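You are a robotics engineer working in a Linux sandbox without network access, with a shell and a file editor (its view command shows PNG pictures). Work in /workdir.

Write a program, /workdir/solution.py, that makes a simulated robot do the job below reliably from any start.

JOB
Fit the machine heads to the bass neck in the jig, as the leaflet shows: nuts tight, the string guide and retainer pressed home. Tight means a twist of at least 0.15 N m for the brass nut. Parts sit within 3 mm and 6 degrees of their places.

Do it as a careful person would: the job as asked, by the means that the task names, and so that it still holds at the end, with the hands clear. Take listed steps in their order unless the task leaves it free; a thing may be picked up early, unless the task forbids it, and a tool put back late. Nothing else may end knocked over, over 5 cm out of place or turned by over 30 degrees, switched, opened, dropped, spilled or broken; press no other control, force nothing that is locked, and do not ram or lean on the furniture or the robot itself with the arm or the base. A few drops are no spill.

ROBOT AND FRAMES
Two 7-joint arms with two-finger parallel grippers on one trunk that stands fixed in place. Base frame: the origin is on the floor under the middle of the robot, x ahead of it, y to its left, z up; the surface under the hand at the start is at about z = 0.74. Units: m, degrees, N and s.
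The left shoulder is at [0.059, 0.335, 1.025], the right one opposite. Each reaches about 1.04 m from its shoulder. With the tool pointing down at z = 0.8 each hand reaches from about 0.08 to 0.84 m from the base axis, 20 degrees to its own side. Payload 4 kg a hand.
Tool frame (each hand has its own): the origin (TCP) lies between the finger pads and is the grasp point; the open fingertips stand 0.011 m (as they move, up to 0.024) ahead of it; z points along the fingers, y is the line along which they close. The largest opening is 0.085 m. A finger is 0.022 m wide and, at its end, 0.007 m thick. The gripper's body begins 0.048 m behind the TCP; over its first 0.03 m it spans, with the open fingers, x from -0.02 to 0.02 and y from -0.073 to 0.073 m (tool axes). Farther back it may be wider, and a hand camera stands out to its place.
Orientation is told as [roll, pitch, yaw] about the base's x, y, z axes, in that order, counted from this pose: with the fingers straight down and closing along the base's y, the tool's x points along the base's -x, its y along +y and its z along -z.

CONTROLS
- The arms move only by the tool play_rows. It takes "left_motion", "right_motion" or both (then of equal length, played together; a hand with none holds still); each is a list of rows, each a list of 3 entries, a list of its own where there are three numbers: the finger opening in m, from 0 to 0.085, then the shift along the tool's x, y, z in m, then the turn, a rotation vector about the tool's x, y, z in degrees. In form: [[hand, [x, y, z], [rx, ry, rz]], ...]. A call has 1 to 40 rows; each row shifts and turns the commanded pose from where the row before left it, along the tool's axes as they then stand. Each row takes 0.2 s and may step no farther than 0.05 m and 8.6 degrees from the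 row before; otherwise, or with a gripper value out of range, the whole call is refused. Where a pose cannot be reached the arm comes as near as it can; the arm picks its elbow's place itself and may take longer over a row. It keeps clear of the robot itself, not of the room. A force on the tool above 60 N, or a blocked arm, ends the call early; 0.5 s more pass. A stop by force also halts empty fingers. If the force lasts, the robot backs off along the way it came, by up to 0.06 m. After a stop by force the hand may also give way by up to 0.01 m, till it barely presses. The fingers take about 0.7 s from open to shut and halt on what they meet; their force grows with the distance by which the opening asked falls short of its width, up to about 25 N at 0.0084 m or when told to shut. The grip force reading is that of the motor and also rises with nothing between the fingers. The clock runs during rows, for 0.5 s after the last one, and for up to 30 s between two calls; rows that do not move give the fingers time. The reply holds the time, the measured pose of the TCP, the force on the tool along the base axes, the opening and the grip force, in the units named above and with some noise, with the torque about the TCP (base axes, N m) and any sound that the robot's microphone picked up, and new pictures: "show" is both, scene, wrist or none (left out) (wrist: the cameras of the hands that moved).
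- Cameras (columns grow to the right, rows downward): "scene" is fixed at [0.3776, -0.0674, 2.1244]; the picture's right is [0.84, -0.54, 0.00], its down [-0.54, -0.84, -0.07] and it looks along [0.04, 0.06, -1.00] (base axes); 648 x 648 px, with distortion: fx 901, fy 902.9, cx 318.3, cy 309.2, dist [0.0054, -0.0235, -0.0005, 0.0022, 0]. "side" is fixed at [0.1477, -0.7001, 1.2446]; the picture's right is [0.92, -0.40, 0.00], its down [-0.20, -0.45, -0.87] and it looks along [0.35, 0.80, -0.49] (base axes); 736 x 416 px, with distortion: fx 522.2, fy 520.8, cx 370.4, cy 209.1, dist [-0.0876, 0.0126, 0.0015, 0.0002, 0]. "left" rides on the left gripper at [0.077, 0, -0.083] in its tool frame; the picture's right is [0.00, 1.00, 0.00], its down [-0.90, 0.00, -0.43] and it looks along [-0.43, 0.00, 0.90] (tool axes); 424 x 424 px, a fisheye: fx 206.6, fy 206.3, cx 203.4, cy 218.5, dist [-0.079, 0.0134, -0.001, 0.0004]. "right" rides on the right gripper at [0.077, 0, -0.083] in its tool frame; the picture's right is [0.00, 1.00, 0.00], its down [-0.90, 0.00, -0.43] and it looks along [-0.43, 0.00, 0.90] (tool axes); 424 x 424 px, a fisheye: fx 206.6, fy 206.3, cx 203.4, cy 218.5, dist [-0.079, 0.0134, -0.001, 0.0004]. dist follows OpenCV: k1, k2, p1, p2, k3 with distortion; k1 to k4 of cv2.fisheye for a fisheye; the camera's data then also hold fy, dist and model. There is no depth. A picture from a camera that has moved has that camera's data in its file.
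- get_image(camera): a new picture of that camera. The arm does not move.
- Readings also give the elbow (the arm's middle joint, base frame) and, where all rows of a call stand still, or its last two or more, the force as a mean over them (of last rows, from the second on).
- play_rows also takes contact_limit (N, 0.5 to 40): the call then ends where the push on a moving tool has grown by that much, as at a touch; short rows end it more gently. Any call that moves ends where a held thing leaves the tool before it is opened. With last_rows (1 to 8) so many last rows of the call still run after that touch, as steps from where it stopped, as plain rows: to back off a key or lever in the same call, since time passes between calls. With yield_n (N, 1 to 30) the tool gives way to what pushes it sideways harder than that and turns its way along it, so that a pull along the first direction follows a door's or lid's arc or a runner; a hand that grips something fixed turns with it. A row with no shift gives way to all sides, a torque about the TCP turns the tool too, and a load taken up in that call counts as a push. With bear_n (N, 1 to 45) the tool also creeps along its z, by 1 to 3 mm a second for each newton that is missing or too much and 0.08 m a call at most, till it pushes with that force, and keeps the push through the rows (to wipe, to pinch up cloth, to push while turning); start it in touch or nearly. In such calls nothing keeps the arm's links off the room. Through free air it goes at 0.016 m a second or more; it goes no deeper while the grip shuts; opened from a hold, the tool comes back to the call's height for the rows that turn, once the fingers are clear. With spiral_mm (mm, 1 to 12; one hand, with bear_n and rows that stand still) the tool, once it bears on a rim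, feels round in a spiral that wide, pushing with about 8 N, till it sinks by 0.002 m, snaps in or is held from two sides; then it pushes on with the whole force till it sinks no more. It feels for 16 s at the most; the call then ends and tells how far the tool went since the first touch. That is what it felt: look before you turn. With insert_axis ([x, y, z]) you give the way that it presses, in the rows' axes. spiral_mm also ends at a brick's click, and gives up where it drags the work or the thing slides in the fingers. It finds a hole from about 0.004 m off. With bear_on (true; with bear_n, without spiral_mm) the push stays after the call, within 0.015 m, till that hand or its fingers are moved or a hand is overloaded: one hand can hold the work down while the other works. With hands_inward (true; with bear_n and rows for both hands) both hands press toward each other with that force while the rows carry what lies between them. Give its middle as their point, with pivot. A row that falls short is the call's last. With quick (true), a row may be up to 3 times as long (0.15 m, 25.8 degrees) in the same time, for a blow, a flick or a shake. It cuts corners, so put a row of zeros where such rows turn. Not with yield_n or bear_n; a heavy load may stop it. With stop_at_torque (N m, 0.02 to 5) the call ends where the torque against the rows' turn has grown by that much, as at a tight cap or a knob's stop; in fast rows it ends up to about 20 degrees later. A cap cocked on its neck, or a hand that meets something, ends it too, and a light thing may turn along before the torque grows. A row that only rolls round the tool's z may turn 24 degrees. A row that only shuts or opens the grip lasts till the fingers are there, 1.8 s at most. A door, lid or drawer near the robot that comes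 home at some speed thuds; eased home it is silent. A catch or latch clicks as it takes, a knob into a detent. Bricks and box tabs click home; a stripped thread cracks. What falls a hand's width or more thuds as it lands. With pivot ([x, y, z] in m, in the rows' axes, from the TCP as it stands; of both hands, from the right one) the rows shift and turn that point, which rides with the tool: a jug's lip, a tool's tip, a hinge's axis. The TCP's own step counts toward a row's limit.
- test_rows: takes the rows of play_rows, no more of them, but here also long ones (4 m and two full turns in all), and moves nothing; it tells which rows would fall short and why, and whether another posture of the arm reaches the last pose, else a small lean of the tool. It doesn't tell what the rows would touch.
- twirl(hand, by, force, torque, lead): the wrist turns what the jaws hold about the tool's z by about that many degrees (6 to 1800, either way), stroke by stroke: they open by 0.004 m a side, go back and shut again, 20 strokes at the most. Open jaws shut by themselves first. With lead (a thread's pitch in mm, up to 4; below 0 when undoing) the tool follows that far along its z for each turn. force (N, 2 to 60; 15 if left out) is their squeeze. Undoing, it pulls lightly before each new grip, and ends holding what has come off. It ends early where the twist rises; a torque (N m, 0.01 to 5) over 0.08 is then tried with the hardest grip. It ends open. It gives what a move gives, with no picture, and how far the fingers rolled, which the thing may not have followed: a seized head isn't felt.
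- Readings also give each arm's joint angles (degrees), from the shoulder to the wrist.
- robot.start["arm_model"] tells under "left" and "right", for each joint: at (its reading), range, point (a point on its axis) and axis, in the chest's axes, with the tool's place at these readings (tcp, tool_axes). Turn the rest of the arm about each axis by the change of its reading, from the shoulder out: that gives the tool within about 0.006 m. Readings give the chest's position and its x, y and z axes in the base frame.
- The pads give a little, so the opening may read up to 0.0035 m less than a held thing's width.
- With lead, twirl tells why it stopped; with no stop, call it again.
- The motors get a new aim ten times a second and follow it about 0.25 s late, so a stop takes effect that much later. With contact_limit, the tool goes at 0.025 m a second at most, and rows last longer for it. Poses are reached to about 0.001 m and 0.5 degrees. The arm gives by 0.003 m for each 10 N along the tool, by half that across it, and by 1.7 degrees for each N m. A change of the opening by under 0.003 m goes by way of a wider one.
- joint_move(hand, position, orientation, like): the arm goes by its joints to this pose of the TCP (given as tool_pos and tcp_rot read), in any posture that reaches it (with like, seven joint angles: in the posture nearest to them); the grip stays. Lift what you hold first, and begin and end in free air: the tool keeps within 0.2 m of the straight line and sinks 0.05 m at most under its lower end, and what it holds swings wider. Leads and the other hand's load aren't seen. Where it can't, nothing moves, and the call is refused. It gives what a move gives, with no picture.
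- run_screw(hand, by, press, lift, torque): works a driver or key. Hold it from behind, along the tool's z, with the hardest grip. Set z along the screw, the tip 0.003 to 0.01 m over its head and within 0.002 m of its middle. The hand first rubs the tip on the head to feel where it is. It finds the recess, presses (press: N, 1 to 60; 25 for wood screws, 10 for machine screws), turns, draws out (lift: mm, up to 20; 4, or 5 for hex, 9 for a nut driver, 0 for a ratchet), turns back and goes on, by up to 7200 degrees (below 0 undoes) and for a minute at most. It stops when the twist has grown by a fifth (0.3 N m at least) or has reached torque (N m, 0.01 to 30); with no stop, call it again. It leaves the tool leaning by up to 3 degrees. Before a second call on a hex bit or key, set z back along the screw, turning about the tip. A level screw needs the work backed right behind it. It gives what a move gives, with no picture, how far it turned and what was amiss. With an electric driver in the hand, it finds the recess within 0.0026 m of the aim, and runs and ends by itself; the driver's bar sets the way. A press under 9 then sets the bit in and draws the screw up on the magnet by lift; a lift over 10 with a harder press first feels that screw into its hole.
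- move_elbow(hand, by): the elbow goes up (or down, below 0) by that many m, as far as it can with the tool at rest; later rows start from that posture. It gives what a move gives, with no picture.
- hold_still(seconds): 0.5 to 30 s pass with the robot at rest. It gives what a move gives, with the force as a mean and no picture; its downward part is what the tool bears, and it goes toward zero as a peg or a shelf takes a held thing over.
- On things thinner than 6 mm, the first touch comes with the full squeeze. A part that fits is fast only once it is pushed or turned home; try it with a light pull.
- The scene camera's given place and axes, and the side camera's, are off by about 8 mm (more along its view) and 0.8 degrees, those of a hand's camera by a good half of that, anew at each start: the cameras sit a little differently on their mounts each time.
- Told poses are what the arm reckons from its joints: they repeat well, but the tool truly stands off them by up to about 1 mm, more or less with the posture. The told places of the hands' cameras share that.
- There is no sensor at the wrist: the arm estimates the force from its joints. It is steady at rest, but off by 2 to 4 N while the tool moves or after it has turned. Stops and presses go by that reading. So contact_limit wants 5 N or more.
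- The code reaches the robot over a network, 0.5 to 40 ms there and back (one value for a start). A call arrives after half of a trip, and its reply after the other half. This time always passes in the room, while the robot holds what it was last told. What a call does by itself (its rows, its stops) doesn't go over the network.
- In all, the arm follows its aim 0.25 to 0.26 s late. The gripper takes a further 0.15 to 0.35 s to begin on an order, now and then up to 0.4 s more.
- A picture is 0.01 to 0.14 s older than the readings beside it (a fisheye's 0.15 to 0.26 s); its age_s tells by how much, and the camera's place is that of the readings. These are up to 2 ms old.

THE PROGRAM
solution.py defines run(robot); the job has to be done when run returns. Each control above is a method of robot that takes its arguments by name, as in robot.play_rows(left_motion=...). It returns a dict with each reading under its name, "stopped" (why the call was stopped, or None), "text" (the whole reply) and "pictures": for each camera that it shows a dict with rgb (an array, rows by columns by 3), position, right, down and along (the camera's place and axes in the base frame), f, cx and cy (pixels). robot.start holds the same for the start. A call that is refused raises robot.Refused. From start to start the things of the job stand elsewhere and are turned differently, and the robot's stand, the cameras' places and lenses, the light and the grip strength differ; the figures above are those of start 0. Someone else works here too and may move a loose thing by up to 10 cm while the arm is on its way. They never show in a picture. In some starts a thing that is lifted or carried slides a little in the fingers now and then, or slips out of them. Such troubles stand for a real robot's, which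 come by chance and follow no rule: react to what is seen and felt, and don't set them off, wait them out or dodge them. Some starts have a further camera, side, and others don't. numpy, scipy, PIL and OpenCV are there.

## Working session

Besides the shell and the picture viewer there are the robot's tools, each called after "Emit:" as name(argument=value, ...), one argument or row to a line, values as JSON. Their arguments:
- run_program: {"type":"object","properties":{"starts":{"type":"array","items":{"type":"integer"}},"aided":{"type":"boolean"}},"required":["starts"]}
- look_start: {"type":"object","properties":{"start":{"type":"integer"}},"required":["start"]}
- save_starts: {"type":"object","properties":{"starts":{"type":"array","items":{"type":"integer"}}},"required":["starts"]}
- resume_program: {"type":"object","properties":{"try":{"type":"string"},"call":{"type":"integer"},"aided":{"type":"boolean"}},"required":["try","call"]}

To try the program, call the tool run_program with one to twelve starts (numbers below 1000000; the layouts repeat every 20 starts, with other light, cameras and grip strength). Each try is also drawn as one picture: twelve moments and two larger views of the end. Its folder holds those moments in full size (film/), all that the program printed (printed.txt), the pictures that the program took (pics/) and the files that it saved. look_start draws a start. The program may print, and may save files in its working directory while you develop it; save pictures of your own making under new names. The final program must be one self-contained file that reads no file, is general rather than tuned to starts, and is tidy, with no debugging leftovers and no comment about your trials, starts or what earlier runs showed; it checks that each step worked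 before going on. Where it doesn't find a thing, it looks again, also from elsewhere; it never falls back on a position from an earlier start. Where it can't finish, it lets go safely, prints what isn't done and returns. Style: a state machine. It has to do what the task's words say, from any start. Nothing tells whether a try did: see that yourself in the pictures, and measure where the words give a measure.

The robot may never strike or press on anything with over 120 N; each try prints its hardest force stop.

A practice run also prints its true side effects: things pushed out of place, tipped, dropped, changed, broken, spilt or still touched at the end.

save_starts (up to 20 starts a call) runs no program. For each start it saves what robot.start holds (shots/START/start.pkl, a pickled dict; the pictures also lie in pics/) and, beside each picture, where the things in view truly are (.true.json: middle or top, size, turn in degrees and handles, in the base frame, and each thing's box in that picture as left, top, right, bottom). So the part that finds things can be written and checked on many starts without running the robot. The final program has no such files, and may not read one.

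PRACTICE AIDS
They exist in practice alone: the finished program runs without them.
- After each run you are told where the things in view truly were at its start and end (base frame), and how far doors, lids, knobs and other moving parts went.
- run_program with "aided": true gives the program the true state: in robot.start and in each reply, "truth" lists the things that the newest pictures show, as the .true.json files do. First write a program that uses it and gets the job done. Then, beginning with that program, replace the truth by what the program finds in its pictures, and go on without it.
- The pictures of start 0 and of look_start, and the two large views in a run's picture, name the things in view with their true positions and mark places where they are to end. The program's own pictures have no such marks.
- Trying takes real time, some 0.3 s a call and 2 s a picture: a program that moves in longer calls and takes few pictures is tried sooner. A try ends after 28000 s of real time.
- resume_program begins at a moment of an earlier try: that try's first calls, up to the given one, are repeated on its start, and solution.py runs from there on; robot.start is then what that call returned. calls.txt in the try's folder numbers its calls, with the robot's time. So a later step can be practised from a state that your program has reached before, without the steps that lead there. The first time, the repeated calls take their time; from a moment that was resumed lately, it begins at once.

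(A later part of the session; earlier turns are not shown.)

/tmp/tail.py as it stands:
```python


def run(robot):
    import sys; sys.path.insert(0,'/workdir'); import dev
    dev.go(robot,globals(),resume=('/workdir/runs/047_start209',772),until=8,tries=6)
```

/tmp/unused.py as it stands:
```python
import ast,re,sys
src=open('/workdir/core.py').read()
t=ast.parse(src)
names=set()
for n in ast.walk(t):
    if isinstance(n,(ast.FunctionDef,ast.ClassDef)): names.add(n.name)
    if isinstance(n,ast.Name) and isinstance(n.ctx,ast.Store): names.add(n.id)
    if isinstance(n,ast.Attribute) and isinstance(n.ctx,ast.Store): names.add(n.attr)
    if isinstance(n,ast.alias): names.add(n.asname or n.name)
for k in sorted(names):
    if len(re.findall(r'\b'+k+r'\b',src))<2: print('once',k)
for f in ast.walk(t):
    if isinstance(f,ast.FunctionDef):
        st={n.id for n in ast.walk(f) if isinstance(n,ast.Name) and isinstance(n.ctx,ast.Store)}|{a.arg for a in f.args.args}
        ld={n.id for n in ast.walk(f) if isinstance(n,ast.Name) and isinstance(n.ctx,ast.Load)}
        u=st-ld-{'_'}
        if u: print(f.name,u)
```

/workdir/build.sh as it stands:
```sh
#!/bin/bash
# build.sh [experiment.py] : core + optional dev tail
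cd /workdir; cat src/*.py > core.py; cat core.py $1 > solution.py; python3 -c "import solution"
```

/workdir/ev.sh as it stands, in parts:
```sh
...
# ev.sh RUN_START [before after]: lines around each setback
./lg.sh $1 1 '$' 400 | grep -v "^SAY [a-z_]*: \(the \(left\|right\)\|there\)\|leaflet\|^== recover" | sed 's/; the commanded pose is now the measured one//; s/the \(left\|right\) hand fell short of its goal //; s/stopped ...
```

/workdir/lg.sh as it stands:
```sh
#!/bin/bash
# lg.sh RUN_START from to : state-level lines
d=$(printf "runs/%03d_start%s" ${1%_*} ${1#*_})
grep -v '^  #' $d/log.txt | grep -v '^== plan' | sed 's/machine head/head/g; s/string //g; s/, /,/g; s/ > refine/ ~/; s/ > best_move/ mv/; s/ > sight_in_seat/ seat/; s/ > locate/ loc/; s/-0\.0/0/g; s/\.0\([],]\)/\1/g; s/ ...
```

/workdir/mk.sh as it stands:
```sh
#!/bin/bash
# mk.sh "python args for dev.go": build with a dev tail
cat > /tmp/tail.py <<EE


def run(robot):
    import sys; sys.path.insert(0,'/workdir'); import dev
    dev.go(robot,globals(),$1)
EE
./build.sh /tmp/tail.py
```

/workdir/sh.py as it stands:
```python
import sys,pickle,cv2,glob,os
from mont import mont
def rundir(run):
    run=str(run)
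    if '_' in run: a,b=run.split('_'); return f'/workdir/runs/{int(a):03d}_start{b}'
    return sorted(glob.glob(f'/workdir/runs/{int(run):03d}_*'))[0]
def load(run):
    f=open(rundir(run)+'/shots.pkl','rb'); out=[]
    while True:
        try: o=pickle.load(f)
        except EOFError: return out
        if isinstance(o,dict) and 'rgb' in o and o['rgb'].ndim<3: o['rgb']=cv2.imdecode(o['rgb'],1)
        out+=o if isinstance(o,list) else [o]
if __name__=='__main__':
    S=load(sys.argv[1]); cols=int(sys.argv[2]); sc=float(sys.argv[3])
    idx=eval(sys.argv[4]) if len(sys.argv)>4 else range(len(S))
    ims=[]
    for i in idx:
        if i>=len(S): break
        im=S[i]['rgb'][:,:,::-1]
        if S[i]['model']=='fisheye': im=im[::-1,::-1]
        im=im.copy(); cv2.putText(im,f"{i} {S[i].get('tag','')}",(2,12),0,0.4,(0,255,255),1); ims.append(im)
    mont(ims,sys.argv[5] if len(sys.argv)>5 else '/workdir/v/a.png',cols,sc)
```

```bash
cd /workdir; ./lg.sh 52_209 1 50 150; ./lg.sh 47_214 | grep "#549"
```

```text
 mv NONE
 mv NONE
== drag washer7 washer #0 pic0 1372s
== search washer7 washer #23 pic0 1431s
 > find_small washer [602.8,-121.8,0,-1,0] 0.71=0.80*0.89 err[0.8,-0.8,0] t0
== locate washer7 washer #31 pic4 1442s
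 loc washer [602.9,-122.2,0,0.6,0] 0.62=0.82*0.95 err[0.9,-1.2,0] t0
 mv right cost 5.9/8.6 w24/35 [606.1,-118.9,26,-134.4,14] -> [463.4,-44.7,75.5,-105.4,14]
== pick washer7 washer #35 pic6 1446s
 ~ washer [602.4,-122.3,0,0.6,0] 0.78=0.86*0.92 err[0.4,-1.3,0] t0 d[-0.5,-0.2,0,0,0,0]
!! pick Setback('the washer is not in the fingers')
SAY pick: the washer is not in the fingers
== recover washer7 washer #42 pic7 1464s
== search washer7 washer #45 pic7 1469s
 > find_small washer [604,-122.3,0,43.4,0] 0.75=0.81*0.93 err[1,-0.3,0] t0
== locate washer7 washer #53 pic11 1479s
 loc washer [604.3,-122.4,0,44.8,0] 0.62=0.83*0.93 err[1.3,-0.4,0] t0
 loc washer [603.8,-121.7,0,45.6,0] 0.58=0.81*0.71 err[0.8,0.3,0] t0
 mv right cost 5.9/8.6 w24/35 [608.2,-120.5,26,15.6,14] -> [466.2,-46.9,75.5,29.6,14]
== pick washer7 washer #61 pic15 1492s
 ~ washer [602.5,-121.8,0,45.6,0] 0.70=0.87*0.80 err[-0.5,0.2,0] t0 d[-1.3,-0.1,0,0,0,0]
== fit washer7 washer #75 pic16 1517s
 ~ washer [461.9,-48.4,77.6,59.4,1.3] 0.41=0.54*0.77 err[0.9,0.6,-1.4] t1 d[-0.1,0,-2.7,0.7,-1.1,0]
 ~ neck [485.6,-17,28,-90.4,0] 0.36=0.53*0.68 err[-0.5,1.8,0.5] t0 d[-0.8,0.3,0,0,0,0.1]
== check washer7 washer #85 pic17 1533s
 seat washer [461.6,-48.7,43,-90.3,0] 0.34=0.45*0.76 err[0.6,0.3,0] t0 off[0.3,0.2,0,0,0,0.1]
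== finish washer8 washer #89 pic19 1537s
SAY Not done: washer,nut,nut,nut,nut,guide,retainer.
== recover washer8 washer #549 pic167 978s
```

```bash
cd /workdir && ./mk.sh "resume=('/workdir/runs/047_start214',549),until=9,tries=7"
```

```text
(no output)
```

Emit:
resume_program(
  try="047_start214",
  call=549,
  aided=true,
)

```text
start 214: the program ran to its end; ended at 1233 s after 132 calls; force stops 0; side effects: none; picture: runs/053_start214/film.png
truly, at the start (base frame, m): machine head middle [0.515, 0.272, 0.77], turned -99.0 degrees; machine head middle [0.534, -0.015, 0.77], turned 81.0 degrees; machine head middle [0.33, 0.284, 0.77], turned -163.0 degrees; machine head middle [0.536, 0.123, 0.77], turned -159.0 degrees; bass neck middle [0.256, -0.081, 0.774], turned -92.0 degrees; washer middle [0.554, -0.104, 0.758], turned -94.0 degrees; washer middle [0.551, -0.158, 0.758], turned -94.0 degrees; washer middle [0.547, -0.212, 0.758], turned -94.0 degrees; washer middle [0.544, -0.266, 0.758], turned -94.0 degrees; brass nut middle [0.352, -0.251, 0.744], turned 105.0 degrees; brass nut middle [0.451, -0.009, 0.756], turned 69.0 degrees; brass nut middle [0.545, -0.329, 0.754], turned 127.0 degrees; brass nut middle [0.367, -0.349, 0.744], turned 164.0 degrees; white string guide middle [0.418, 0.237, 0.745], turned 115.0 degrees; black string retainer middle [0.381, -0.06, 0.75], turned -155.0 degrees; neck leaflet middle [0.691, -0.025, 0.873], turned -90.0 degrees
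truly, at the end (base frame, m): machine head middle [0.481, 0.115, 0.782], turned 90.0 degrees; machine head middle [0.481, 0.051, 0.782], turned 90.0 degrees; machine head middle [0.389, 0.051, 0.782], turned -90.0 degrees; machine head middle [0.389, 0.116, 0.782], turned -90.0 degrees; bass neck middle [0.435, -0.095, 0.78], turned -90.0 degrees; washer middle [0.46, 0.052, 0.784], turned -63.0 degrees; washer middle [0.46, 0.115, 0.784], turned -62.0 degrees; washer middle [0.411, 0.052, 0.784], turned -56.0 degrees; washer middle [0.412, 0.116, 0.784], turned -106.0 degrees; brass nut middle [0.352, -0.251, 0.744], turned 105.0 degrees; brass nut middle [0.348, -0.123, 0.744], turned 60.0 degrees; brass nut middle [0.545, -0.329, 0.754], turned 127.0 degrees; brass nut middle [0.367, -0.349, 0.744], turned 164.0 degrees; white string guide middle [0.418, 0.237, 0.745], turned 115.0 degrees; black string retainer middle [0.381, -0.06, 0.75], turned -155.0 degrees; black power plug middle [0.412, 0.536, 0.746], turned -90.0 degrees
done 9 of 15; setbacks 3
```

```bash
cd /workdir; ./lg.sh 53_214 1 70 150 | grep -v '^== \(locate\|search\|recover\)\|^SAY'; ls /tmp/unused.py; ./build.sh; awk 'length>120' solution.py; python3 /tmp/unused.py; cp -r src v/src_c10; cp solution.py v/solution_c10.py
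```

```text
 mv NONE
 mv NONE
== drag washer8 washer #0 pic0 978s
 > find_small washer [492.8,-47.4,0,0.2,0] 0.70=0.75*0.94 err[-0.2,-0.4,0] t0
 loc washer [492.8,-47.5,0,-0.4,0] 0.76=0.82*0.93 err[-0.2,-0.5,0] t0
 loc washer [492.8,-47.5,0,0.4,0] 0.73=0.79*0.92 err[-0.2,-0.5,0] t0
 mv right cost 6.0/9.0 w24/35 [497.2,-46.2,26,-164.6,14] -> [416.7,116.2,75.5,-165.2,14]
== pick washer8 washer #31 pic8 1043s
 ~ washer [492.5,-47.4,0,0.4,0] 0.27=0.34*0.80 err[-0.5,-0.4,0] t0 d[-0.3,0,0,0,0,0]
!! pick Setback('the washer is not in the fingers')
 > find_small washer [492.8,-47.4,0,0.6,0] 0.67=0.73*0.92 err[-0.2,-0.4,0] t0
 loc washer [492.6,-47.1,0,0.4,0] 0.67=0.71*0.94 err[-0.4,-0.1,0] t0
 loc washer [492.6,-47.2,0,0.7,0] 0.67=0.72*0.93 err[-0.4,-0.2,0] t0
 mv right cost 6.0/9.0 w24/35 [488,-47.3,26,0.7,14] -> [408.3,112.8,75.5,29.8,14]
== pick washer8 washer #57 pic17 1090s
 ~ washer [492.7,-47.3,0,0.7,0] 0.64=0.68*0.95 err[-0.3,-0.3,0] t0 d[0.1,0,0,0,0,0]
!! pick Setback('the washer is not in the fingers')
 > find_small washer [569.4,-7.1,0,-1.5,0] 0.69=0.76*0.92 err[-0.6,-0.1,0] t0
 loc washer [569.4,-7.1,0,-2.7,0] 0.59=0.77*0.96 err[-0.6,-0.1,0] t0
 mv left cost 6.6/9.2 w24/35 [564.9,-8,26,12.3,14] -> [407.8,113.9,75.5,14.8,14]
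== pick washer8 washer #79 pic24 1136s
 ~ washer [568.6,-6.9,0,-2.6,0] 0.64=0.70*0.90 err[-1.4,0.1,0] t0 d[-0.8,0.2,0,0,0,0.1]
!! pick Setback('the washer is not in the fingers')
 > find_small washer [568.9,-8.7,0,-0.9,0] 0.59=0.73*0.81 err[-1.1,-0.7,0] t0
 loc washer [569.4,-9.1,0,-0.1,0] 0.56=0.74*0.95 err[-0.6,-1.1,0] t0
 loc washer [569.4,-8.7,0,0,0] 0.67=0.75*0.89 err[-0.6,-0.7,0] t0
 mv left cost 6.0/8.6 w24/35 [574,-8.7,26,180,14] -> [416.2,112.7,75.5,149.8,14]
== pick washer8 washer #112 pic33 1194s
 ~ washer [568.7,-7.6,0,0,0] 0.76=0.82*0.92 err[-1.3,0.4,0] t0 d[-0.7,1.1,0,0,0,0]
== fit washer8 washer #120 pic34 1211s
 ~ washer [411.7,114.7,79.1,-29.9,1.9] 0.37=0.51*0.71 err[-0.3,-0.3,0.1] t0 d[0.3,-0.2,-1.2,-1.1,-1.8,0.1]
 ~ neck [435.2,83,28,-90.2,0] 0.34=0.48*0.72 err[-0.5,0.8,0.5] t0 d[-0.9,0.1,0,0,0,0]
== check washer8 washer #127 pic35 1224s
 seat washer [410.9,114.6,43,-90.4,0] 0.40=0.48*0.83 err[-1.1,-1.4,0] t0 off[-0.4,-0.5,0,0,0,-0.1]
== finish nut9 washer #131 pic37 1229s
/tmp/unused.py
once calibrate
once choose
once fit
once orient
once recover
once review
once search
once set_aside
once tighten
```

Emit:
run_program(
  starts=[306,308,309,310,312,313,314,315,317,319],
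)

```text
start 306: the program ran to its end; ended at 2007 s after 1223 calls; force stops 0; side effects: none; picture: runs/054_start306/film.png
truly, at the start (base frame, m): machine head middle [0.699, 0.033, 0.77], turned 158.0 degrees; machine head middle [0.421, 0.195, 0.77], turned 109.0 degrees; machine head middle [0.685, 0.171, 0.77], turned 171.0 degrees; machine head middle [0.598, 0.208, 0.77], turned -8.0 degrees; bass neck middle [0.401, -0.166, 0.774], turned -92.0 degrees; washer middle [0.706, -0.12, 0.758], turned -90.0 degrees; washer middle [0.706, -0.174, 0.758], turned -90.0 degrees; washer middle [0.706, -0.228, 0.758], turned -90.0 degrees; washer middle [0.706, -0.282, 0.758], turned -90.0 degrees; brass nut middle [0.49, -0.258, 0.744], turned -168.0 degrees; brass nut middle [0.611, -0.376, 0.744], turned 80.0 degrees; brass nut middle [0.615, -0.077, 0.75], turned 92.0 degrees; brass nut middle [0.601, -0.193, 0.756], turned 98.0 degrees; white string guide middle [0.772, 0.288, 0.745], turned -59.0 degrees; black string retainer middle [0.555, -0.341, 0.75], turned 58.0 degrees; red patch plug middle [0.56, 0.362, 0.747], turned -90.0 degrees
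truly, at the end (base frame, m): machine head middle [0.631, 0.0, 0.782], turned 88.0 degrees; machine head middle [0.539, 0.066, 0.782], turned -92.0 degrees; machine head middle [0.631, 0.065, 0.782], turned 90.0 degrees; machine head middle [0.539, 0.002, 0.782], turned -92.0 degrees; bass neck middle [0.582, -0.146, 0.78], turned -91.0 degrees; washer middle [0.609, 0.001, 0.784], turned -78.0 degrees; washer middle [0.609, 0.065, 0.784], turned -81.0 degrees; washer middle [0.561, 0.002, 0.784], turned -71.0 degrees; washer middle [0.561, 0.065, 0.784], turned -67.0 degrees; brass nut middle [0.561, 0.065, 0.788], turned 160.0 degrees; brass nut middle [0.609, 0.001, 0.788], turned 13.0 degrees; brass nut middle [0.609, 0.066, 0.788], turned 106.0 degrees; brass nut middle [0.561, 0.001, 0.788], turned 60.0 degrees; white string guide middle [0.584, -0.065, 0.792], turned 89.0 degrees; black string retainer middle [0.584, -0.037, 0.785], turned 73.0 degrees; black power lead middle [0.465, 0.547, 0.742]
fit: the left hand fell short of its goal (stopped in row 10 (left hand): the held thing left the tool; the commanded pose is now the measured one)
All parts are fitted.

start 308: the program ran to its end; ended at 1757 s after 1066 calls; force stops 0; side effects: none; picture: runs/054_start308/film.png
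truly, at the start (base frame, m): machine head middle [0.595, 0.147, 0.77], turned 34.0 degrees; machine head middle [0.441, 0.215, 0.77], turned 123.0 degrees; machine head middle [0.548, 0.301, 0.77], turned -154.0 degrees; machine head middle [0.39, 0.328, 0.77], turned -73.0 degrees; bass neck middle [0.333, -0.101, 0.774], turned -86.0 degrees; washer middle [0.604, -0.069, 0.758], turned -91.0 degrees; washer middle [0.603, -0.123, 0.758], turned -91.0 degrees; washer middle [0.602, -0.177, 0.758], turned -91.0 degrees; washer middle [0.602, -0.231, 0.758], turned -91.0 degrees; brass nut middle [0.505, -0.314, 0.744], turned 65.0 degrees; brass nut middle [0.497, -0.033, 0.756], turned 111.0 degrees; brass nut middle [0.564, -0.013, 0.744], turned 1.0 degrees; brass nut middle [0.448, -0.067, 0.744], turned -17.0 degrees; white string guide middle [0.301, 0.294, 0.745], turned 78.0 degrees; black string retainer middle [0.42, -0.147, 0.75], turned -155.0 degrees; green parts board middle [0.581, -0.189, 0.748], turned -91.0 degrees
truly, at the end (base frame, m): machine head middle [0.531, 0.05, 0.782], turned 89.0 degrees; machine head middle [0.531, 0.115, 0.782], turned 89.0 degrees; machine head middle [0.439, 0.052, 0.782], turned -90.0 degrees; machine head middle [0.439, 0.116, 0.782], turned -90.0 degrees; bass neck middle [0.482, -0.095, 0.78], turned -91.0 degrees; washer middle [0.509, 0.052, 0.784], turned -95.0 degrees; washer middle [0.509, 0.116, 0.784], turned -66.0 degrees; washer middle [0.461, 0.052, 0.784], turned -66.0 degrees; washer middle [0.461, 0.116, 0.784], turned -71.0 degrees; brass nut middle [0.461, 0.052, 0.788], turned 69.0 degrees; brass nut middle [0.461, 0.116, 0.788], turned 46.0 degrees; brass nut middle [0.509, 0.051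, 0.788], turned -82.0 degrees; brass nut middle [0.509, 0.115, 0.788], turned -47.0 degrees; white string guide middle [0.484, -0.014, 0.792], turned 88.0 degrees; black string retainer middle [0.484, 0.014, 0.785], turned -155.0 degrees; black power plug middle [0.462, 0.536, 0.746], turned -90.0 degrees
pick: the string guide is no longer between the fingers
locate: the string guide is not where it was seen
All parts are fitted.

start 309: the program ran to its end; ended at 1635 s after 1008 calls; force stops 0; side effects: none; picture: runs/054_start309/film.png
truly, at the start (base frame, m): machine head middle [0.34, 0.171, 0.77], turned -96.0 degrees; machine head middle [0.438, 0.141, 0.77], turned 173.0 degrees; machine head middle [0.504, 0.207, 0.77], turned 11.0 degrees; machine head middle [0.617, 0.216, 0.77], turned -115.0 degrees; bass neck middle [0.317, -0.224, 0.774], turned -92.0 degrees; washer middle [0.606, -0.17, 0.758], turned -90.0 degrees; washer middle [0.606, -0.224, 0.758], turned -90.0 degrees; washer middle [0.606, -0.278, 0.758], turned -90.0 degrees; washer middle [0.606, -0.332, 0.758], turned -90.0 degrees; brass nut middle [0.564, -0.101, 0.744], turned -109.0 degrees; brass nut middle [0.649, -0.463, 0.744], turned 143.0 degrees; brass nut middle [0.416, -0.418, 0.744], turned 91.0 degrees; brass nut middle [0.413, -0.222, 0.744], turned 8.0 degrees; white string guide middle [0.394, 0.019, 0.745], turned -165.0 degrees; black string retainer middle [0.461, -0.409, 0.75], turned 121.0 degrees; green parts board middle [0.585, -0.29, 0.748], turned -90.0 degrees
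truly, at the end (base frame, m): machine head middle [0.531, 0.015, 0.782], turned 89.0 degrees; machine head middle [0.531, -0.05, 0.782], turned 88.0 degrees; machine head middle [0.439, -0.048, 0.782], turned -92.0 degrees; machine head middle [0.439, 0.016, 0.782], turned -91.0 degrees; bass neck middle [0.484, -0.196, 0.78], turned -91.0 degrees; washer middle [0.509, -0.049, 0.784], turned 79.0 degrees; washer middle [0.509, 0.015, 0.784], turned -94.0 degrees; washer middle [0.462, -0.049, 0.784], turned 138.0 degrees; washer middle [0.461, 0.015, 0.784], turned -167.0 degrees; brass nut middle [0.509, -0.049, 0.788], turned -173.0 degrees; brass nut middle [0.461, 0.015, 0.788], turned 167.0 degrees; brass nut middle [0.461, -0.049, 0.788], turned 81.0 degrees; brass nut middle [0.509, 0.015, 0.788], turned -42.0 degrees; white string guide middle [0.485, -0.116, 0.792], turned 89.0 degrees; black string retainer middle [0.485, -0.087, 0.785], turned 152.0 degrees; pedal board middle [0.622, 0.62, 0.8], turned -90.0 degrees
All parts are fitted.

start 310: the program ran to its end; ended at 1706 s after 1040 calls; force stops 0; side effects: none; picture: runs/054_start310/film.png
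truly, at the start (base frame, m): machine head middle [0.541, 0.155, 0.77], turned -156.0 degrees; machine head middle [0.495, 0.311, 0.77], turned 85.0 degrees; machine head middle [0.686, 0.277, 0.77], turned 174.0 degrees; machine head middle [0.392, 0.261, 0.77], turned -36.0 degrees; bass neck middle [0.254, -0.106, 0.774], turned -89.0 degrees; washer middle [0.556, -0.07, 0.758], turned -90.0 degrees; washer middle [0.556, -0.124, 0.758], turned -90.0 degrees; washer middle [0.556, -0.178, 0.758], turned -90.0 degrees; washer middle [0.556, -0.232, 0.758], turned -90.0 degrees; brass nut middle [0.331, -0.341, 0.744], turned -107.0 degrees; brass nut middle [0.645, -0.291, 0.744], turned 131.0 degrees; brass nut middle [0.333, -0.048, 0.744], turned 25.0 degrees; brass nut middle [0.485, -0.108, 0.749], turned 61.0 degrees; white string guide middle [0.529, 0.03, 0.745], turned 143.0 degrees; black string retainer middle [0.382, -0.337, 0.75], turned -72.0 degrees; green parts board middle [0.535, -0.19, 0.748], turned -90.0 degrees
truly, at the end (base frame, m): machine head middle [0.481, 0.051, 0.782], turned 89.0 degrees; machine head middle [0.389, 0.052, 0.782], turned -92.0 degrees; machine head middle [0.389, 0.116, 0.782], turned -90.0 degrees; machine head middle [0.481, 0.115, 0.782], turned 89.0 degrees; bass neck middle [0.433, -0.096, 0.78], turned -91.0 degrees; washer middle [0.458, 0.051, 0.784], turned -111.0 degrees; washer middle [0.459, 0.115, 0.784], turned -84.0 degrees; washer middle [0.411, 0.052, 0.784], turned -73.0 degrees; washer middle [0.412, 0.115, 0.784], turned -64.0 degrees; brass nut middle [0.411, 0.051, 0.788], turned -130.0 degrees; brass nut middle [0.411, 0.116, 0.788], turned 140.0 degrees; brass nut middle [0.459,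 0.051, 0.788], turned -79.0 degrees; brass nut middle [0.459, 0.115, 0.788], turned -7.0 degrees; white string guide middle [0.434, -0.016, 0.792], turned 89.0 degrees; black string retainer middle [0.434, 0.013, 0.785], turned -73.0 degrees; black power plug middle [0.412, 0.536, 0.746], turned -90.0 degrees
fit: the left hand fell short of its goal (stopped in row 8 (left hand): the held thing left the tool; the commanded pose is now the measured one)
All parts are fitted.

start 312: the program ran to its end; ended at 1627 s after 995 calls; force stops 0; side effects: none; picture: runs/054_start312/film.png
truly, at the start (base frame, m): machine head middle [0.482, 0.248, 0.77], turned -171.0 degrees; machine head middle [0.396, 0.252, 0.77], turned -44.0 degrees; machine head middle [0.641, 0.136, 0.77], turned 170.0 degrees; machine head middle [0.387, 0.354, 0.77], turned -124.0 degrees; bass neck middle [0.352, -0.085, 0.774], turned -91.0 degrees; washer middle [0.655, -0.059, 0.758], turned -95.0 degrees; washer middle [0.65, -0.113, 0.758], turned -95.0 degrees; washer middle [0.646, -0.166, 0.758], turned -95.0 degrees; washer middle [0.641, -0.22, 0.758], turned -95.0 degrees; brass nut middle [0.575, 0.253, 0.744], turned -149.0 degrees; brass nut middle [0.645, 0.268, 0.744], turned -81.0 degrees; brass nut middle [0.463, 0.035, 0.744], turned -52.0 degrees; brass nut middle [0.53, -0.104, 0.756], turned -65.0 degrees; white string guide middle [0.617, 0.033, 0.745], turned -22.0 degrees; black string retainer middle [0.459, -0.044, 0.75], turned 177.0 degrees; cork neck cradle middle [0.352, -0.084, 0.751], turned -91.0 degrees
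truly, at the end (base frame, m): machine head middle [0.581, 0.165, 0.782], turned 88.0 degrees; machine head middle [0.489, 0.102, 0.782], turned -92.0 degrees; machine head middle [0.581, 0.1, 0.782], turned 88.0 degrees; machine head middle [0.489, 0.166, 0.782], turned -91.0 degrees; bass neck middle [0.534, -0.046, 0.78], turned -91.0 degrees; washer middle [0.559, 0.101, 0.784], turned -95.0 degrees; washer middle [0.559, 0.166, 0.784], turned -65.0 degrees; washer middle [0.51, 0.101, 0.784], turned -66.0 degrees; washer middle [0.511, 0.165, 0.784], turned -66.0 degrees; brass nut middle [0.559, 0.165, 0.788], turned 159.0 degrees; brass nut middle [0.511, 0.101, 0.788], turned 176.0 degrees; brass nut middle [0.559, 0.101, 0.788], turned -155.0 degrees; brass nut middle [0.511, 0.165, 0.788], turned -121.0 degrees; white string guide middle [0.535, 0.035, 0.792], turned -91.0 degrees; black string retainer middle [0.535, 0.063, 0.785], turned 179.0 degrees; black power plug middle [0.512, 0.544, 0.746], turned -90.0 degrees
All parts are fitted.

start 313: the program ran to its end; ended at 1630 s after 980 calls; force stops 0; side effects: none; picture: runs/054_start313/film.png
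truly, at the start (base frame, m): machine head middle [0.688, 0.311, 0.77], turned -19.0 degrees; machine head middle [0.362, 0.221, 0.77], turned -155.0 degrees; machine head middle [0.656, 0.123, 0.77], turned 171.0 degrees; machine head middle [0.551, 0.282, 0.77], turned 141.0 degrees; bass neck middle [0.358, -0.089, 0.774], turned -87.0 degrees; washer middle [0.656, -0.02, 0.758], turned -90.0 degrees; washer middle [0.656, -0.074, 0.758], turned -90.0 degrees; washer middle [0.656, -0.128, 0.758], turned -90.0 degrees; washer middle [0.656, -0.182, 0.758], turned -90.0 degrees; brass nut middle [0.598, 0.045, 0.744], turned 75.0 degrees; brass nut middle [0.668, -0.266, 0.754], turned 145.0 degrees; brass nut middle [0.513, 0.101, 0.756], turned 28.0 degrees; brass nut middle [0.477, -0.054, 0.744], turned 17.0 degrees; white string guide middle [0.782, 0.317, 0.745], turned -30.0 degrees; black string retainer middle [0.484, -0.16, 0.75], turned 120.0 degrees; green parts board middle [0.635, -0.14, 0.748], turned -90.0 degrees
truly, at the end (base frame, m): machine head middle [0.489, 0.166, 0.782], turned -91.0 degrees; machine head middle [0.489, 0.102, 0.782], turned -91.0 degrees; machine head middle [0.581, 0.1, 0.782], turned 88.0 degrees; machine head middle [0.581, 0.165, 0.782], turned 90.0 degrees; bass neck middle [0.534, -0.046, 0.78], turned -91.0 degrees; washer middle [0.558, 0.101, 0.784], turned -174.0 degrees; washer middle [0.56, 0.165, 0.784], turned -175.0 degrees; washer middle [0.512, 0.101, 0.784], turned -165.0 degrees; washer middle [0.512, 0.165, 0.784], turned 151.0 degrees; brass nut middle [0.559, 0.101, 0.788], turned 52.0 degrees; brass nut middle [0.511, 0.165, 0.788], turned 132.0 degrees; brass nut middle [0.559, 0.165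, 0.788], turned 43.0 degrees; brass nut middle [0.511, 0.101, 0.788], turned -24.0 degrees; white string guide middle [0.535, 0.034, 0.792], turned -91.0 degrees; black string retainer middle [0.535, 0.063, 0.785], turned 120.0 degrees; black power plug middle [0.512, 0.544, 0.746], turned -90.0 degrees
All parts are fitted.

start 314: the program ran to its end; ended at 2060 s after 1189 calls; force stops 0; side effects: none; picture: runs/054_start314/film.png
truly, at the start (base frame, m): machine head middle [0.515, 0.272, 0.77], turned -99.0 degrees; machine head middle [0.534, -0.015, 0.77], turned 81.0 degrees; machine head middle [0.33, 0.283, 0.77], turned -163.0 degrees; machine head middle [0.536, 0.123, 0.77], turned -159.0 degrees; bass neck middle [0.256, -0.081, 0.774], turned -92.0 degrees; washer middle [0.554, -0.104, 0.758], turned -94.0 degrees; washer middle [0.551, -0.158, 0.758], turned -94.0 degrees; washer middle [0.547, -0.212, 0.758], turned -94.0 degrees; washer middle [0.544, -0.266, 0.758], turned -94.0 degrees; brass nut middle [0.351, -0.251, 0.744], turned 105.0 degrees; brass nut middle [0.451, -0.009, 0.756], turned 69.0 degrees; brass nut middle [0.545, -0.329, 0.754], turned 127.0 degrees; brass nut middle [0.367, -0.349, 0.744], turned 164.0 degrees; white string guide middle [0.418, 0.237, 0.745], turned 115.0 degrees; black string retainer middle [0.381, -0.06, 0.75], turned -155.0 degrees; neck leaflet middle [0.691, -0.025, 0.873], turned -90.0 degrees
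truly, at the end (base frame, m): machine head middle [0.481, 0.115, 0.782], turned 90.0 degrees; machine head middle [0.389, 0.051, 0.782], turned -90.0 degrees; machine head middle [0.389, 0.116, 0.782], turned -90.0 degrees; machine head middle [0.481, 0.05, 0.782], turned 89.0 degrees; bass neck middle [0.433, -0.096, 0.78], turned -91.0 degrees; washer middle [0.459, 0.051, 0.784], turned -92.0 degrees; washer middle [0.459, 0.115, 0.784], turned -99.0 degrees; washer middle [0.411, 0.051, 0.784], turned -68.0 degrees; washer middle [0.411, 0.115, 0.784], turned -76.0 degrees; brass nut middle [0.459, 0.115, 0.788], turned 55.0 degrees; brass nut middle [0.459, 0.051, 0.788], turned -29.0 degrees; brass nut middle [0.411, 0.051, 0.788], turned 145.0 degrees; brass nut middle [0.411, 0.115, 0.788], turned 128.0 degrees; white string guide middle [0.434, -0.015, 0.792], turned 89.0 degrees; black string retainer middle [0.434, 0.013, 0.785], turned -155.0 degrees; black power plug middle [0.412, 0.536, 0.746], turned -90.0 degrees
fit: the right hand fell short of its goal (stopped in row 9 (right hand): the held thing left the tool; the commanded pose is now the measured one)
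pick: the fingers met something beside the nut
locate: the machine head is not where it was seen
fit: the left hand fell short of its goal (stopped in row 16 (left hand): the held thing left the tool; the commanded pose is now the measured one)
check: the machine head is not in its seat
fit: the left hand fell short of its goal (stopped in row 7 (left hand): the held thing left the tool; the commanded pose is now the measured one)
All parts are fitted.

start 315: the program ran to its end; ended at 1720 s after 1033 calls; force stops 0; side effects: none; picture: runs/054_start315/film.png
truly, at the start (base frame, m): machine head middle [0.457, 0.294, 0.77], turned 9.0 degrees; machine head middle [0.543, 0.21, 0.77], turned 127.0 degrees; machine head middle [0.277, 0.195, 0.77], turned -139.0 degrees; machine head middle [0.29, 0.313, 0.77], turned -143.0 degrees; bass neck middle [0.288, -0.173, 0.774], turned -85.0 degrees; washer middle [0.556, -0.09, 0.758], turned -95.0 degrees; washer middle [0.551, -0.144, 0.758], turned -95.0 degrees; washer middle [0.546, -0.197, 0.758], turned -95.0 degrees; washer middle [0.541, -0.251, 0.758], turned -95.0 degrees; brass nut middle [0.575, 0.038, 0.744], turned -2.0 degrees; brass nut middle [0.407, -0.011, 0.751], turned -103.0 degrees; brass nut middle [0.523, 0.028, 0.744], turned -147.0 degrees; brass nut middle [0.494, -0.238, 0.754], turned -115.0 degrees; white string guide middle [0.7, 0.247, 0.745], turned -161.0 degrees; black string retainer middle [0.381, -0.278, 0.75], turned 153.0 degrees; green parts board middle [0.524, -0.207, 0.748], turned -95.0 degrees
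truly, at the end (base frame, m): machine head middle [0.389, 0.116, 0.782], turned -90.0 degrees; machine head middle [0.481, 0.05, 0.782], turned 88.0 degrees; machine head middle [0.481, 0.115, 0.782], turned 90.0 degrees; machine head middle [0.389, 0.052, 0.782], turned -90.0 degrees; bass neck middle [0.434, -0.096, 0.78], turned -91.0 degrees; washer middle [0.459, 0.051, 0.784], turned 138.0 degrees; washer middle [0.46, 0.114, 0.784], turned 164.0 degrees; washer middle [0.411, 0.051, 0.784], turned 166.0 degrees; washer middle [0.411, 0.115, 0.784], turned -117.0 degrees; brass nut middle [0.411, 0.051, 0.788], turned 2.0 degrees; brass nut middle [0.459, 0.115, 0.788], turned -86.0 degrees; brass nut middle [0.459, 0.051, 0.788], turned 115.0 degrees; brass nut middle [0.411, 0.115, 0.788], turned -117.0 degrees; white string guide middle [0.435, -0.015, 0.792], turned 89.0 degrees; black string retainer middle [0.435, 0.013, 0.785], turned 63.0 degrees; black power plug middle [0.412, 0.536, 0.746], turned -90.0 degrees
fit: the left hand fell short of its goal (stopped in row 8 (left hand): the held thing left the tool; the commanded pose is now the measured one)
All parts are fitted.

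start 317: the program ran to its end; ended at 1729 s after 1056 calls; force stops 0; side effects: none; picture: runs/054_start317/film.png
truly, at the start (base frame, m): machine head middle [0.764, 0.324, 0.77], turned 37.0 degrees; machine head middle [0.561, 0.349, 0.77], turned -10.0 degrees; machine head middle [0.68, 0.175, 0.77], turned 62.0 degrees; machine head middle [0.431, 0.277, 0.77], turned 171.0 degrees; bass neck middle [0.421, -0.064, 0.774], turned -90.0 degrees; washer middle [0.701, -0.049, 0.758], turned -91.0 degrees; washer middle [0.7, -0.103, 0.758], turned -91.0 degrees; washer middle [0.699, -0.157, 0.758], turned -91.0 degrees; washer middle [0.699, -0.211, 0.758], turned -91.0 degrees; brass nut middle [0.612, 0.007, 0.751], turned 75.0 degrees; brass nut middle [0.705, -0.306, 0.754], turned 102.0 degrees; brass nut middle [0.59, -0.069, 0.756], turned 32.0 degrees; brass nut middle [0.505, -0.308, 0.744], turned 71.0 degrees; white string guide middle [0.495, 0.352, 0.745], turned -22.0 degrees; black string retainer middle [0.526, -0.101, 0.75], turned -178.0 degrees; red patch plug middle [0.56, 0.462, 0.747], turned -90.0 degrees
truly, at the end (base frame, m): machine head middle [0.539, 0.166, 0.782], turned -90.0 degrees; machine head middle [0.539, 0.102, 0.782], turned -92.0 degrees; machine head middle [0.631, 0.1, 0.782], turned 89.0 degrees; machine head middle [0.631, 0.164, 0.782], turned 88.0 degrees; bass neck middle [0.584, -0.045, 0.78], turned -91.0 degrees; washer middle [0.609, 0.101, 0.784], turned -90.0 degrees; washer middle [0.609, 0.165, 0.784], turned -66.0 degrees; washer middle [0.562, 0.101, 0.784], turned -89.0 degrees; washer middle [0.562, 0.166, 0.784], turned -73.0 degrees; brass nut middle [0.609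, 0.165, 0.788], turned 101.0 degrees; brass nut middle [0.561, 0.166, 0.788], turned 113.0 degrees; brass nut middle [0.609, 0.101, 0.788], turned -41.0 degrees; brass nut middle [0.561, 0.101, 0.788], turned 39.0 degrees; white string guide middle [0.585, 0.035, 0.792], turned -90.0 degrees; black string retainer middle [0.585, 0.064, 0.785], turned 179.0 degrees; red patch plug middle [0.56, 0.504, 0.747], turned -90.0 degrees
All parts are fitted.

start 319: the program ran to its end; ended at 1825 s after 1069 calls; force stops 0; side effects: none; picture: runs/054_start319/film.png
truly, at the start (base frame, m): machine head middle [0.347, 0.329, 0.77], turned 125.0 degrees; machine head middle [0.308, 0.211, 0.77], turned 154.0 degrees; machine head middle [0.518, 0.262, 0.77], turned -89.0 degrees; machine head middle [0.425, 0.243, 0.77], turned -146.0 degrees; bass neck middle [0.293, -0.15, 0.774], turned -103.0 degrees; washer middle [0.556, -0.02, 0.758], turned -90.0 degrees; washer middle [0.556, -0.074, 0.758], turned -90.0 degrees; washer middle [0.556, -0.128, 0.758], turned -90.0 degrees; washer middle [0.556, -0.182, 0.758], turned -90.0 degrees; brass nut middle [0.485, -0.261, 0.75], turned 98.0 degrees; brass nut middle [0.624, -0.323, 0.744], turned 64.0 degrees; brass nut middle [0.426, 0.04, 0.756], turned 16.0 degrees; brass nut middle [0.469, -0.13, 0.744], turned -57.0 degrees; white string guide middle [0.522, 0.038, 0.745], turned 138.0 degrees; black string retainer middle [0.471, -0.051, 0.75], turned -47.0 degrees; green parts board middle [0.535, -0.14, 0.748], turned -90.0 degrees
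truly, at the end (base frame, m): machine head middle [0.389, 0.166, 0.782], turned -92.0 degrees; machine head middle [0.389, 0.102, 0.782], turned -91.0 degrees; machine head middle [0.481, 0.165, 0.782], turned 90.0 degrees; machine head middle [0.481, 0.1, 0.782], turned 88.0 degrees; bass neck middle [0.432, -0.046, 0.78], turned -91.0 degrees; washer middle [0.458, 0.101, 0.784], turned -102.0 degrees; washer middle [0.46, 0.166, 0.784], turned 169.0 degrees; washer middle [0.411, 0.102, 0.784], turned -13.0 degrees; washer middle [0.41, 0.166, 0.784], turned 156.0 degrees; brass nut middle [0.459, 0.165, 0.788], turned -77.0 degrees; brass nut middle [0.411, 0.165, 0.788], turned 70.0 degrees; brass nut middle [0.411, 0.101, 0.788], turned 40.0 degrees; brass nut middle [0.459, 0.101, 0.788], turned -138.0 degrees; white string guide middle [0.433, 0.035, 0.792], turned 89.0 degrees; black string retainer middle [0.434, 0.063, 0.785], turned 46.0 degrees; black power plug middle [0.412, 0.544, 0.746], turned -90.0 degrees
All parts are fitted.
```

```bash
cd /workdir; cmp solution.py v/solution_c10.py && echo same; ls runs/054_start314 runs/054_start314/film; grep -n "open(\|pickle\|truth\|imwrite\|import " solution.py; grep -n "#" solution.py | grep -v -- "-----"; awk 'length>120' solution.py | wc -l; cat runs/054_start*/printed.txt | sed 's/row [0-9]*/row N/' | sort | uniq -c
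```

```text
same
runs/054_start314:
calls.txt
film
film.png
pics
printed.txt
solution.py

runs/054_start314/film:
00_0s.png
01_48s.png
02_101s.png
03_181s.png
04_317s.png
05_478s.png
06_737s.png
07_1011s.png
08_1248s.png
09_1460s.png
10_1799s.png
11_2060s.png
10:from dataclasses import dataclass
11:from enum import Enum, auto
12:from functools import cached_property, lru_cache
13:from heapq import heappop, heappush
14:from itertools import product
16:import cv2
17:import numpy as np
18:from scipy import ndimage
19:from scipy.spatial import cKDTree
20:from scipy.spatial.transform import Rotation
840:    def way_into_the_open(self, part, passable):
1453:                way = self.bench.way_into_the_open(part, passable)
219:# Brightness, redness and yellowness: log ratios to the bench's own colour in the same picture.
1029:    # What the arm can reach
1052:    # Motion
1210:# The rounded fingertips ride over a washer that lies flat, unless they bear on their corners and squeeze gently.
1646:    # What is known
1685:    # Moving and looking
1789:    # The states
0
     10 All parts are fitted.
      1 check: the machine head is not in its seat
      5 fit: the left hand fell short of its goal (stopped in row N (left hand): the held thing left the tool; the commanded pose is now the measured one)
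      1 fit: the right hand fell short of its goal (stopped in row N (right hand): the held thing left the tool; the commanded pose is now the measured one)
      1 locate: the machine head is not where it was seen
      1 locate: the string guide is not where it was seen
      1 pick: the fingers met something beside the nut
      1 pick: the string guide is no longer between the fingers
```

View /workdir/runs/054_start314/film.png

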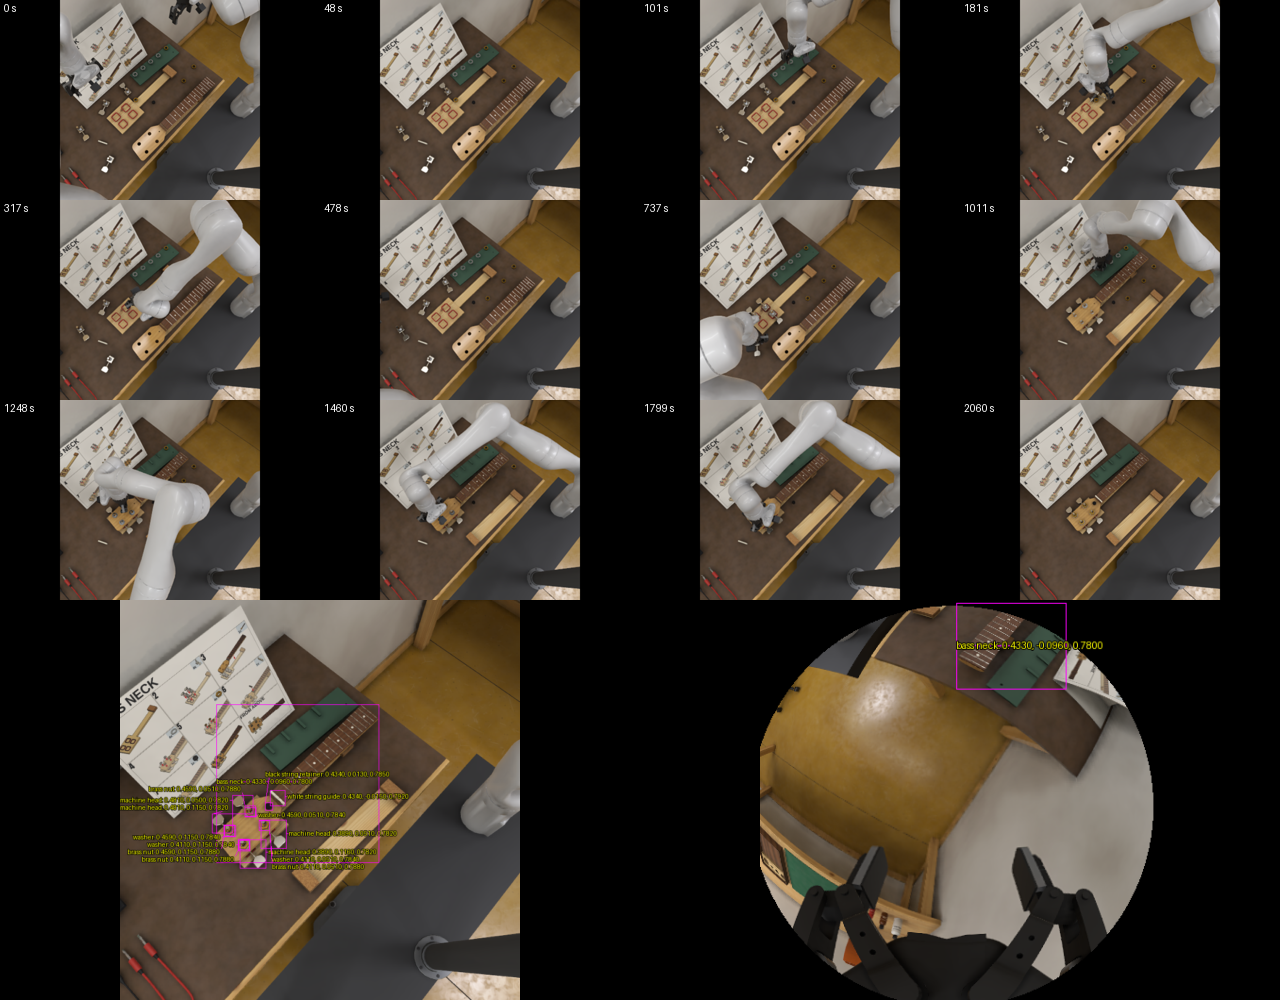

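```bash
cd /workdir && cmp solution.py runs/054_start314/solution.py && echo "same as run"; head -c 700 runs/054_start306/calls.txt; echo; grep -il "thud\|crack" runs/054_start*/calls.txt; for d in runs/054_start*; do grep -n "left the tool" $d/calls.txt | cut -c1-170 | sed "s|^|$d |"; done; cat seq.py | head -30
```

```text
same as run
1 3.8 s play_rows
2 5.1 s play_rows
3 5.1 s get_image
4 7.6 s play_rows
5 7.6 s get_image
6 10.2 s play_rows
7 10.2 s get_image
8 19.0 s play_rows
9 19.0 s get_image
10 21.5 s play_rows
11 21.5 s get_image
12 22.9 s play_rows
13 22.9 s get_image
14 25.0 s play_rows
15 25.0 s get_image
16 29.0 s play_rows
17 29.0 s get_image
18 31.4 s play_rows
19 31.4 s get_image
20 37.0 s play_rows
21 41.1 s play_rows
22 41.1 s get_image
23 43.7 s play_rows
24 43.7 s get_image
25 45.7 s play_rows
26 45.7 s get_image
27 47.8 s play_rows
28 47.8 s get_image
29 51.8 s play_rows
30 51.8 s get_image
31 53.9 s play_rows
32 54.0 s get_image
33 59.9 s play_rows
34 59.9 s get_image
35 62.1 s play_rows
36 62.1 s get_
import sys
from sh import rundir
L=[l.split() for l in open(rundir(sys.argv[1])+'/calls.txt')]
n=k=0;o=[]
for l in L:
    if l[3]=='get_image':
        if n>3: o.append(f'[{n}] p{k}@{l[0]}')
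        k+=1;n=0
    else: n+=1
print(' '.join(o))
```

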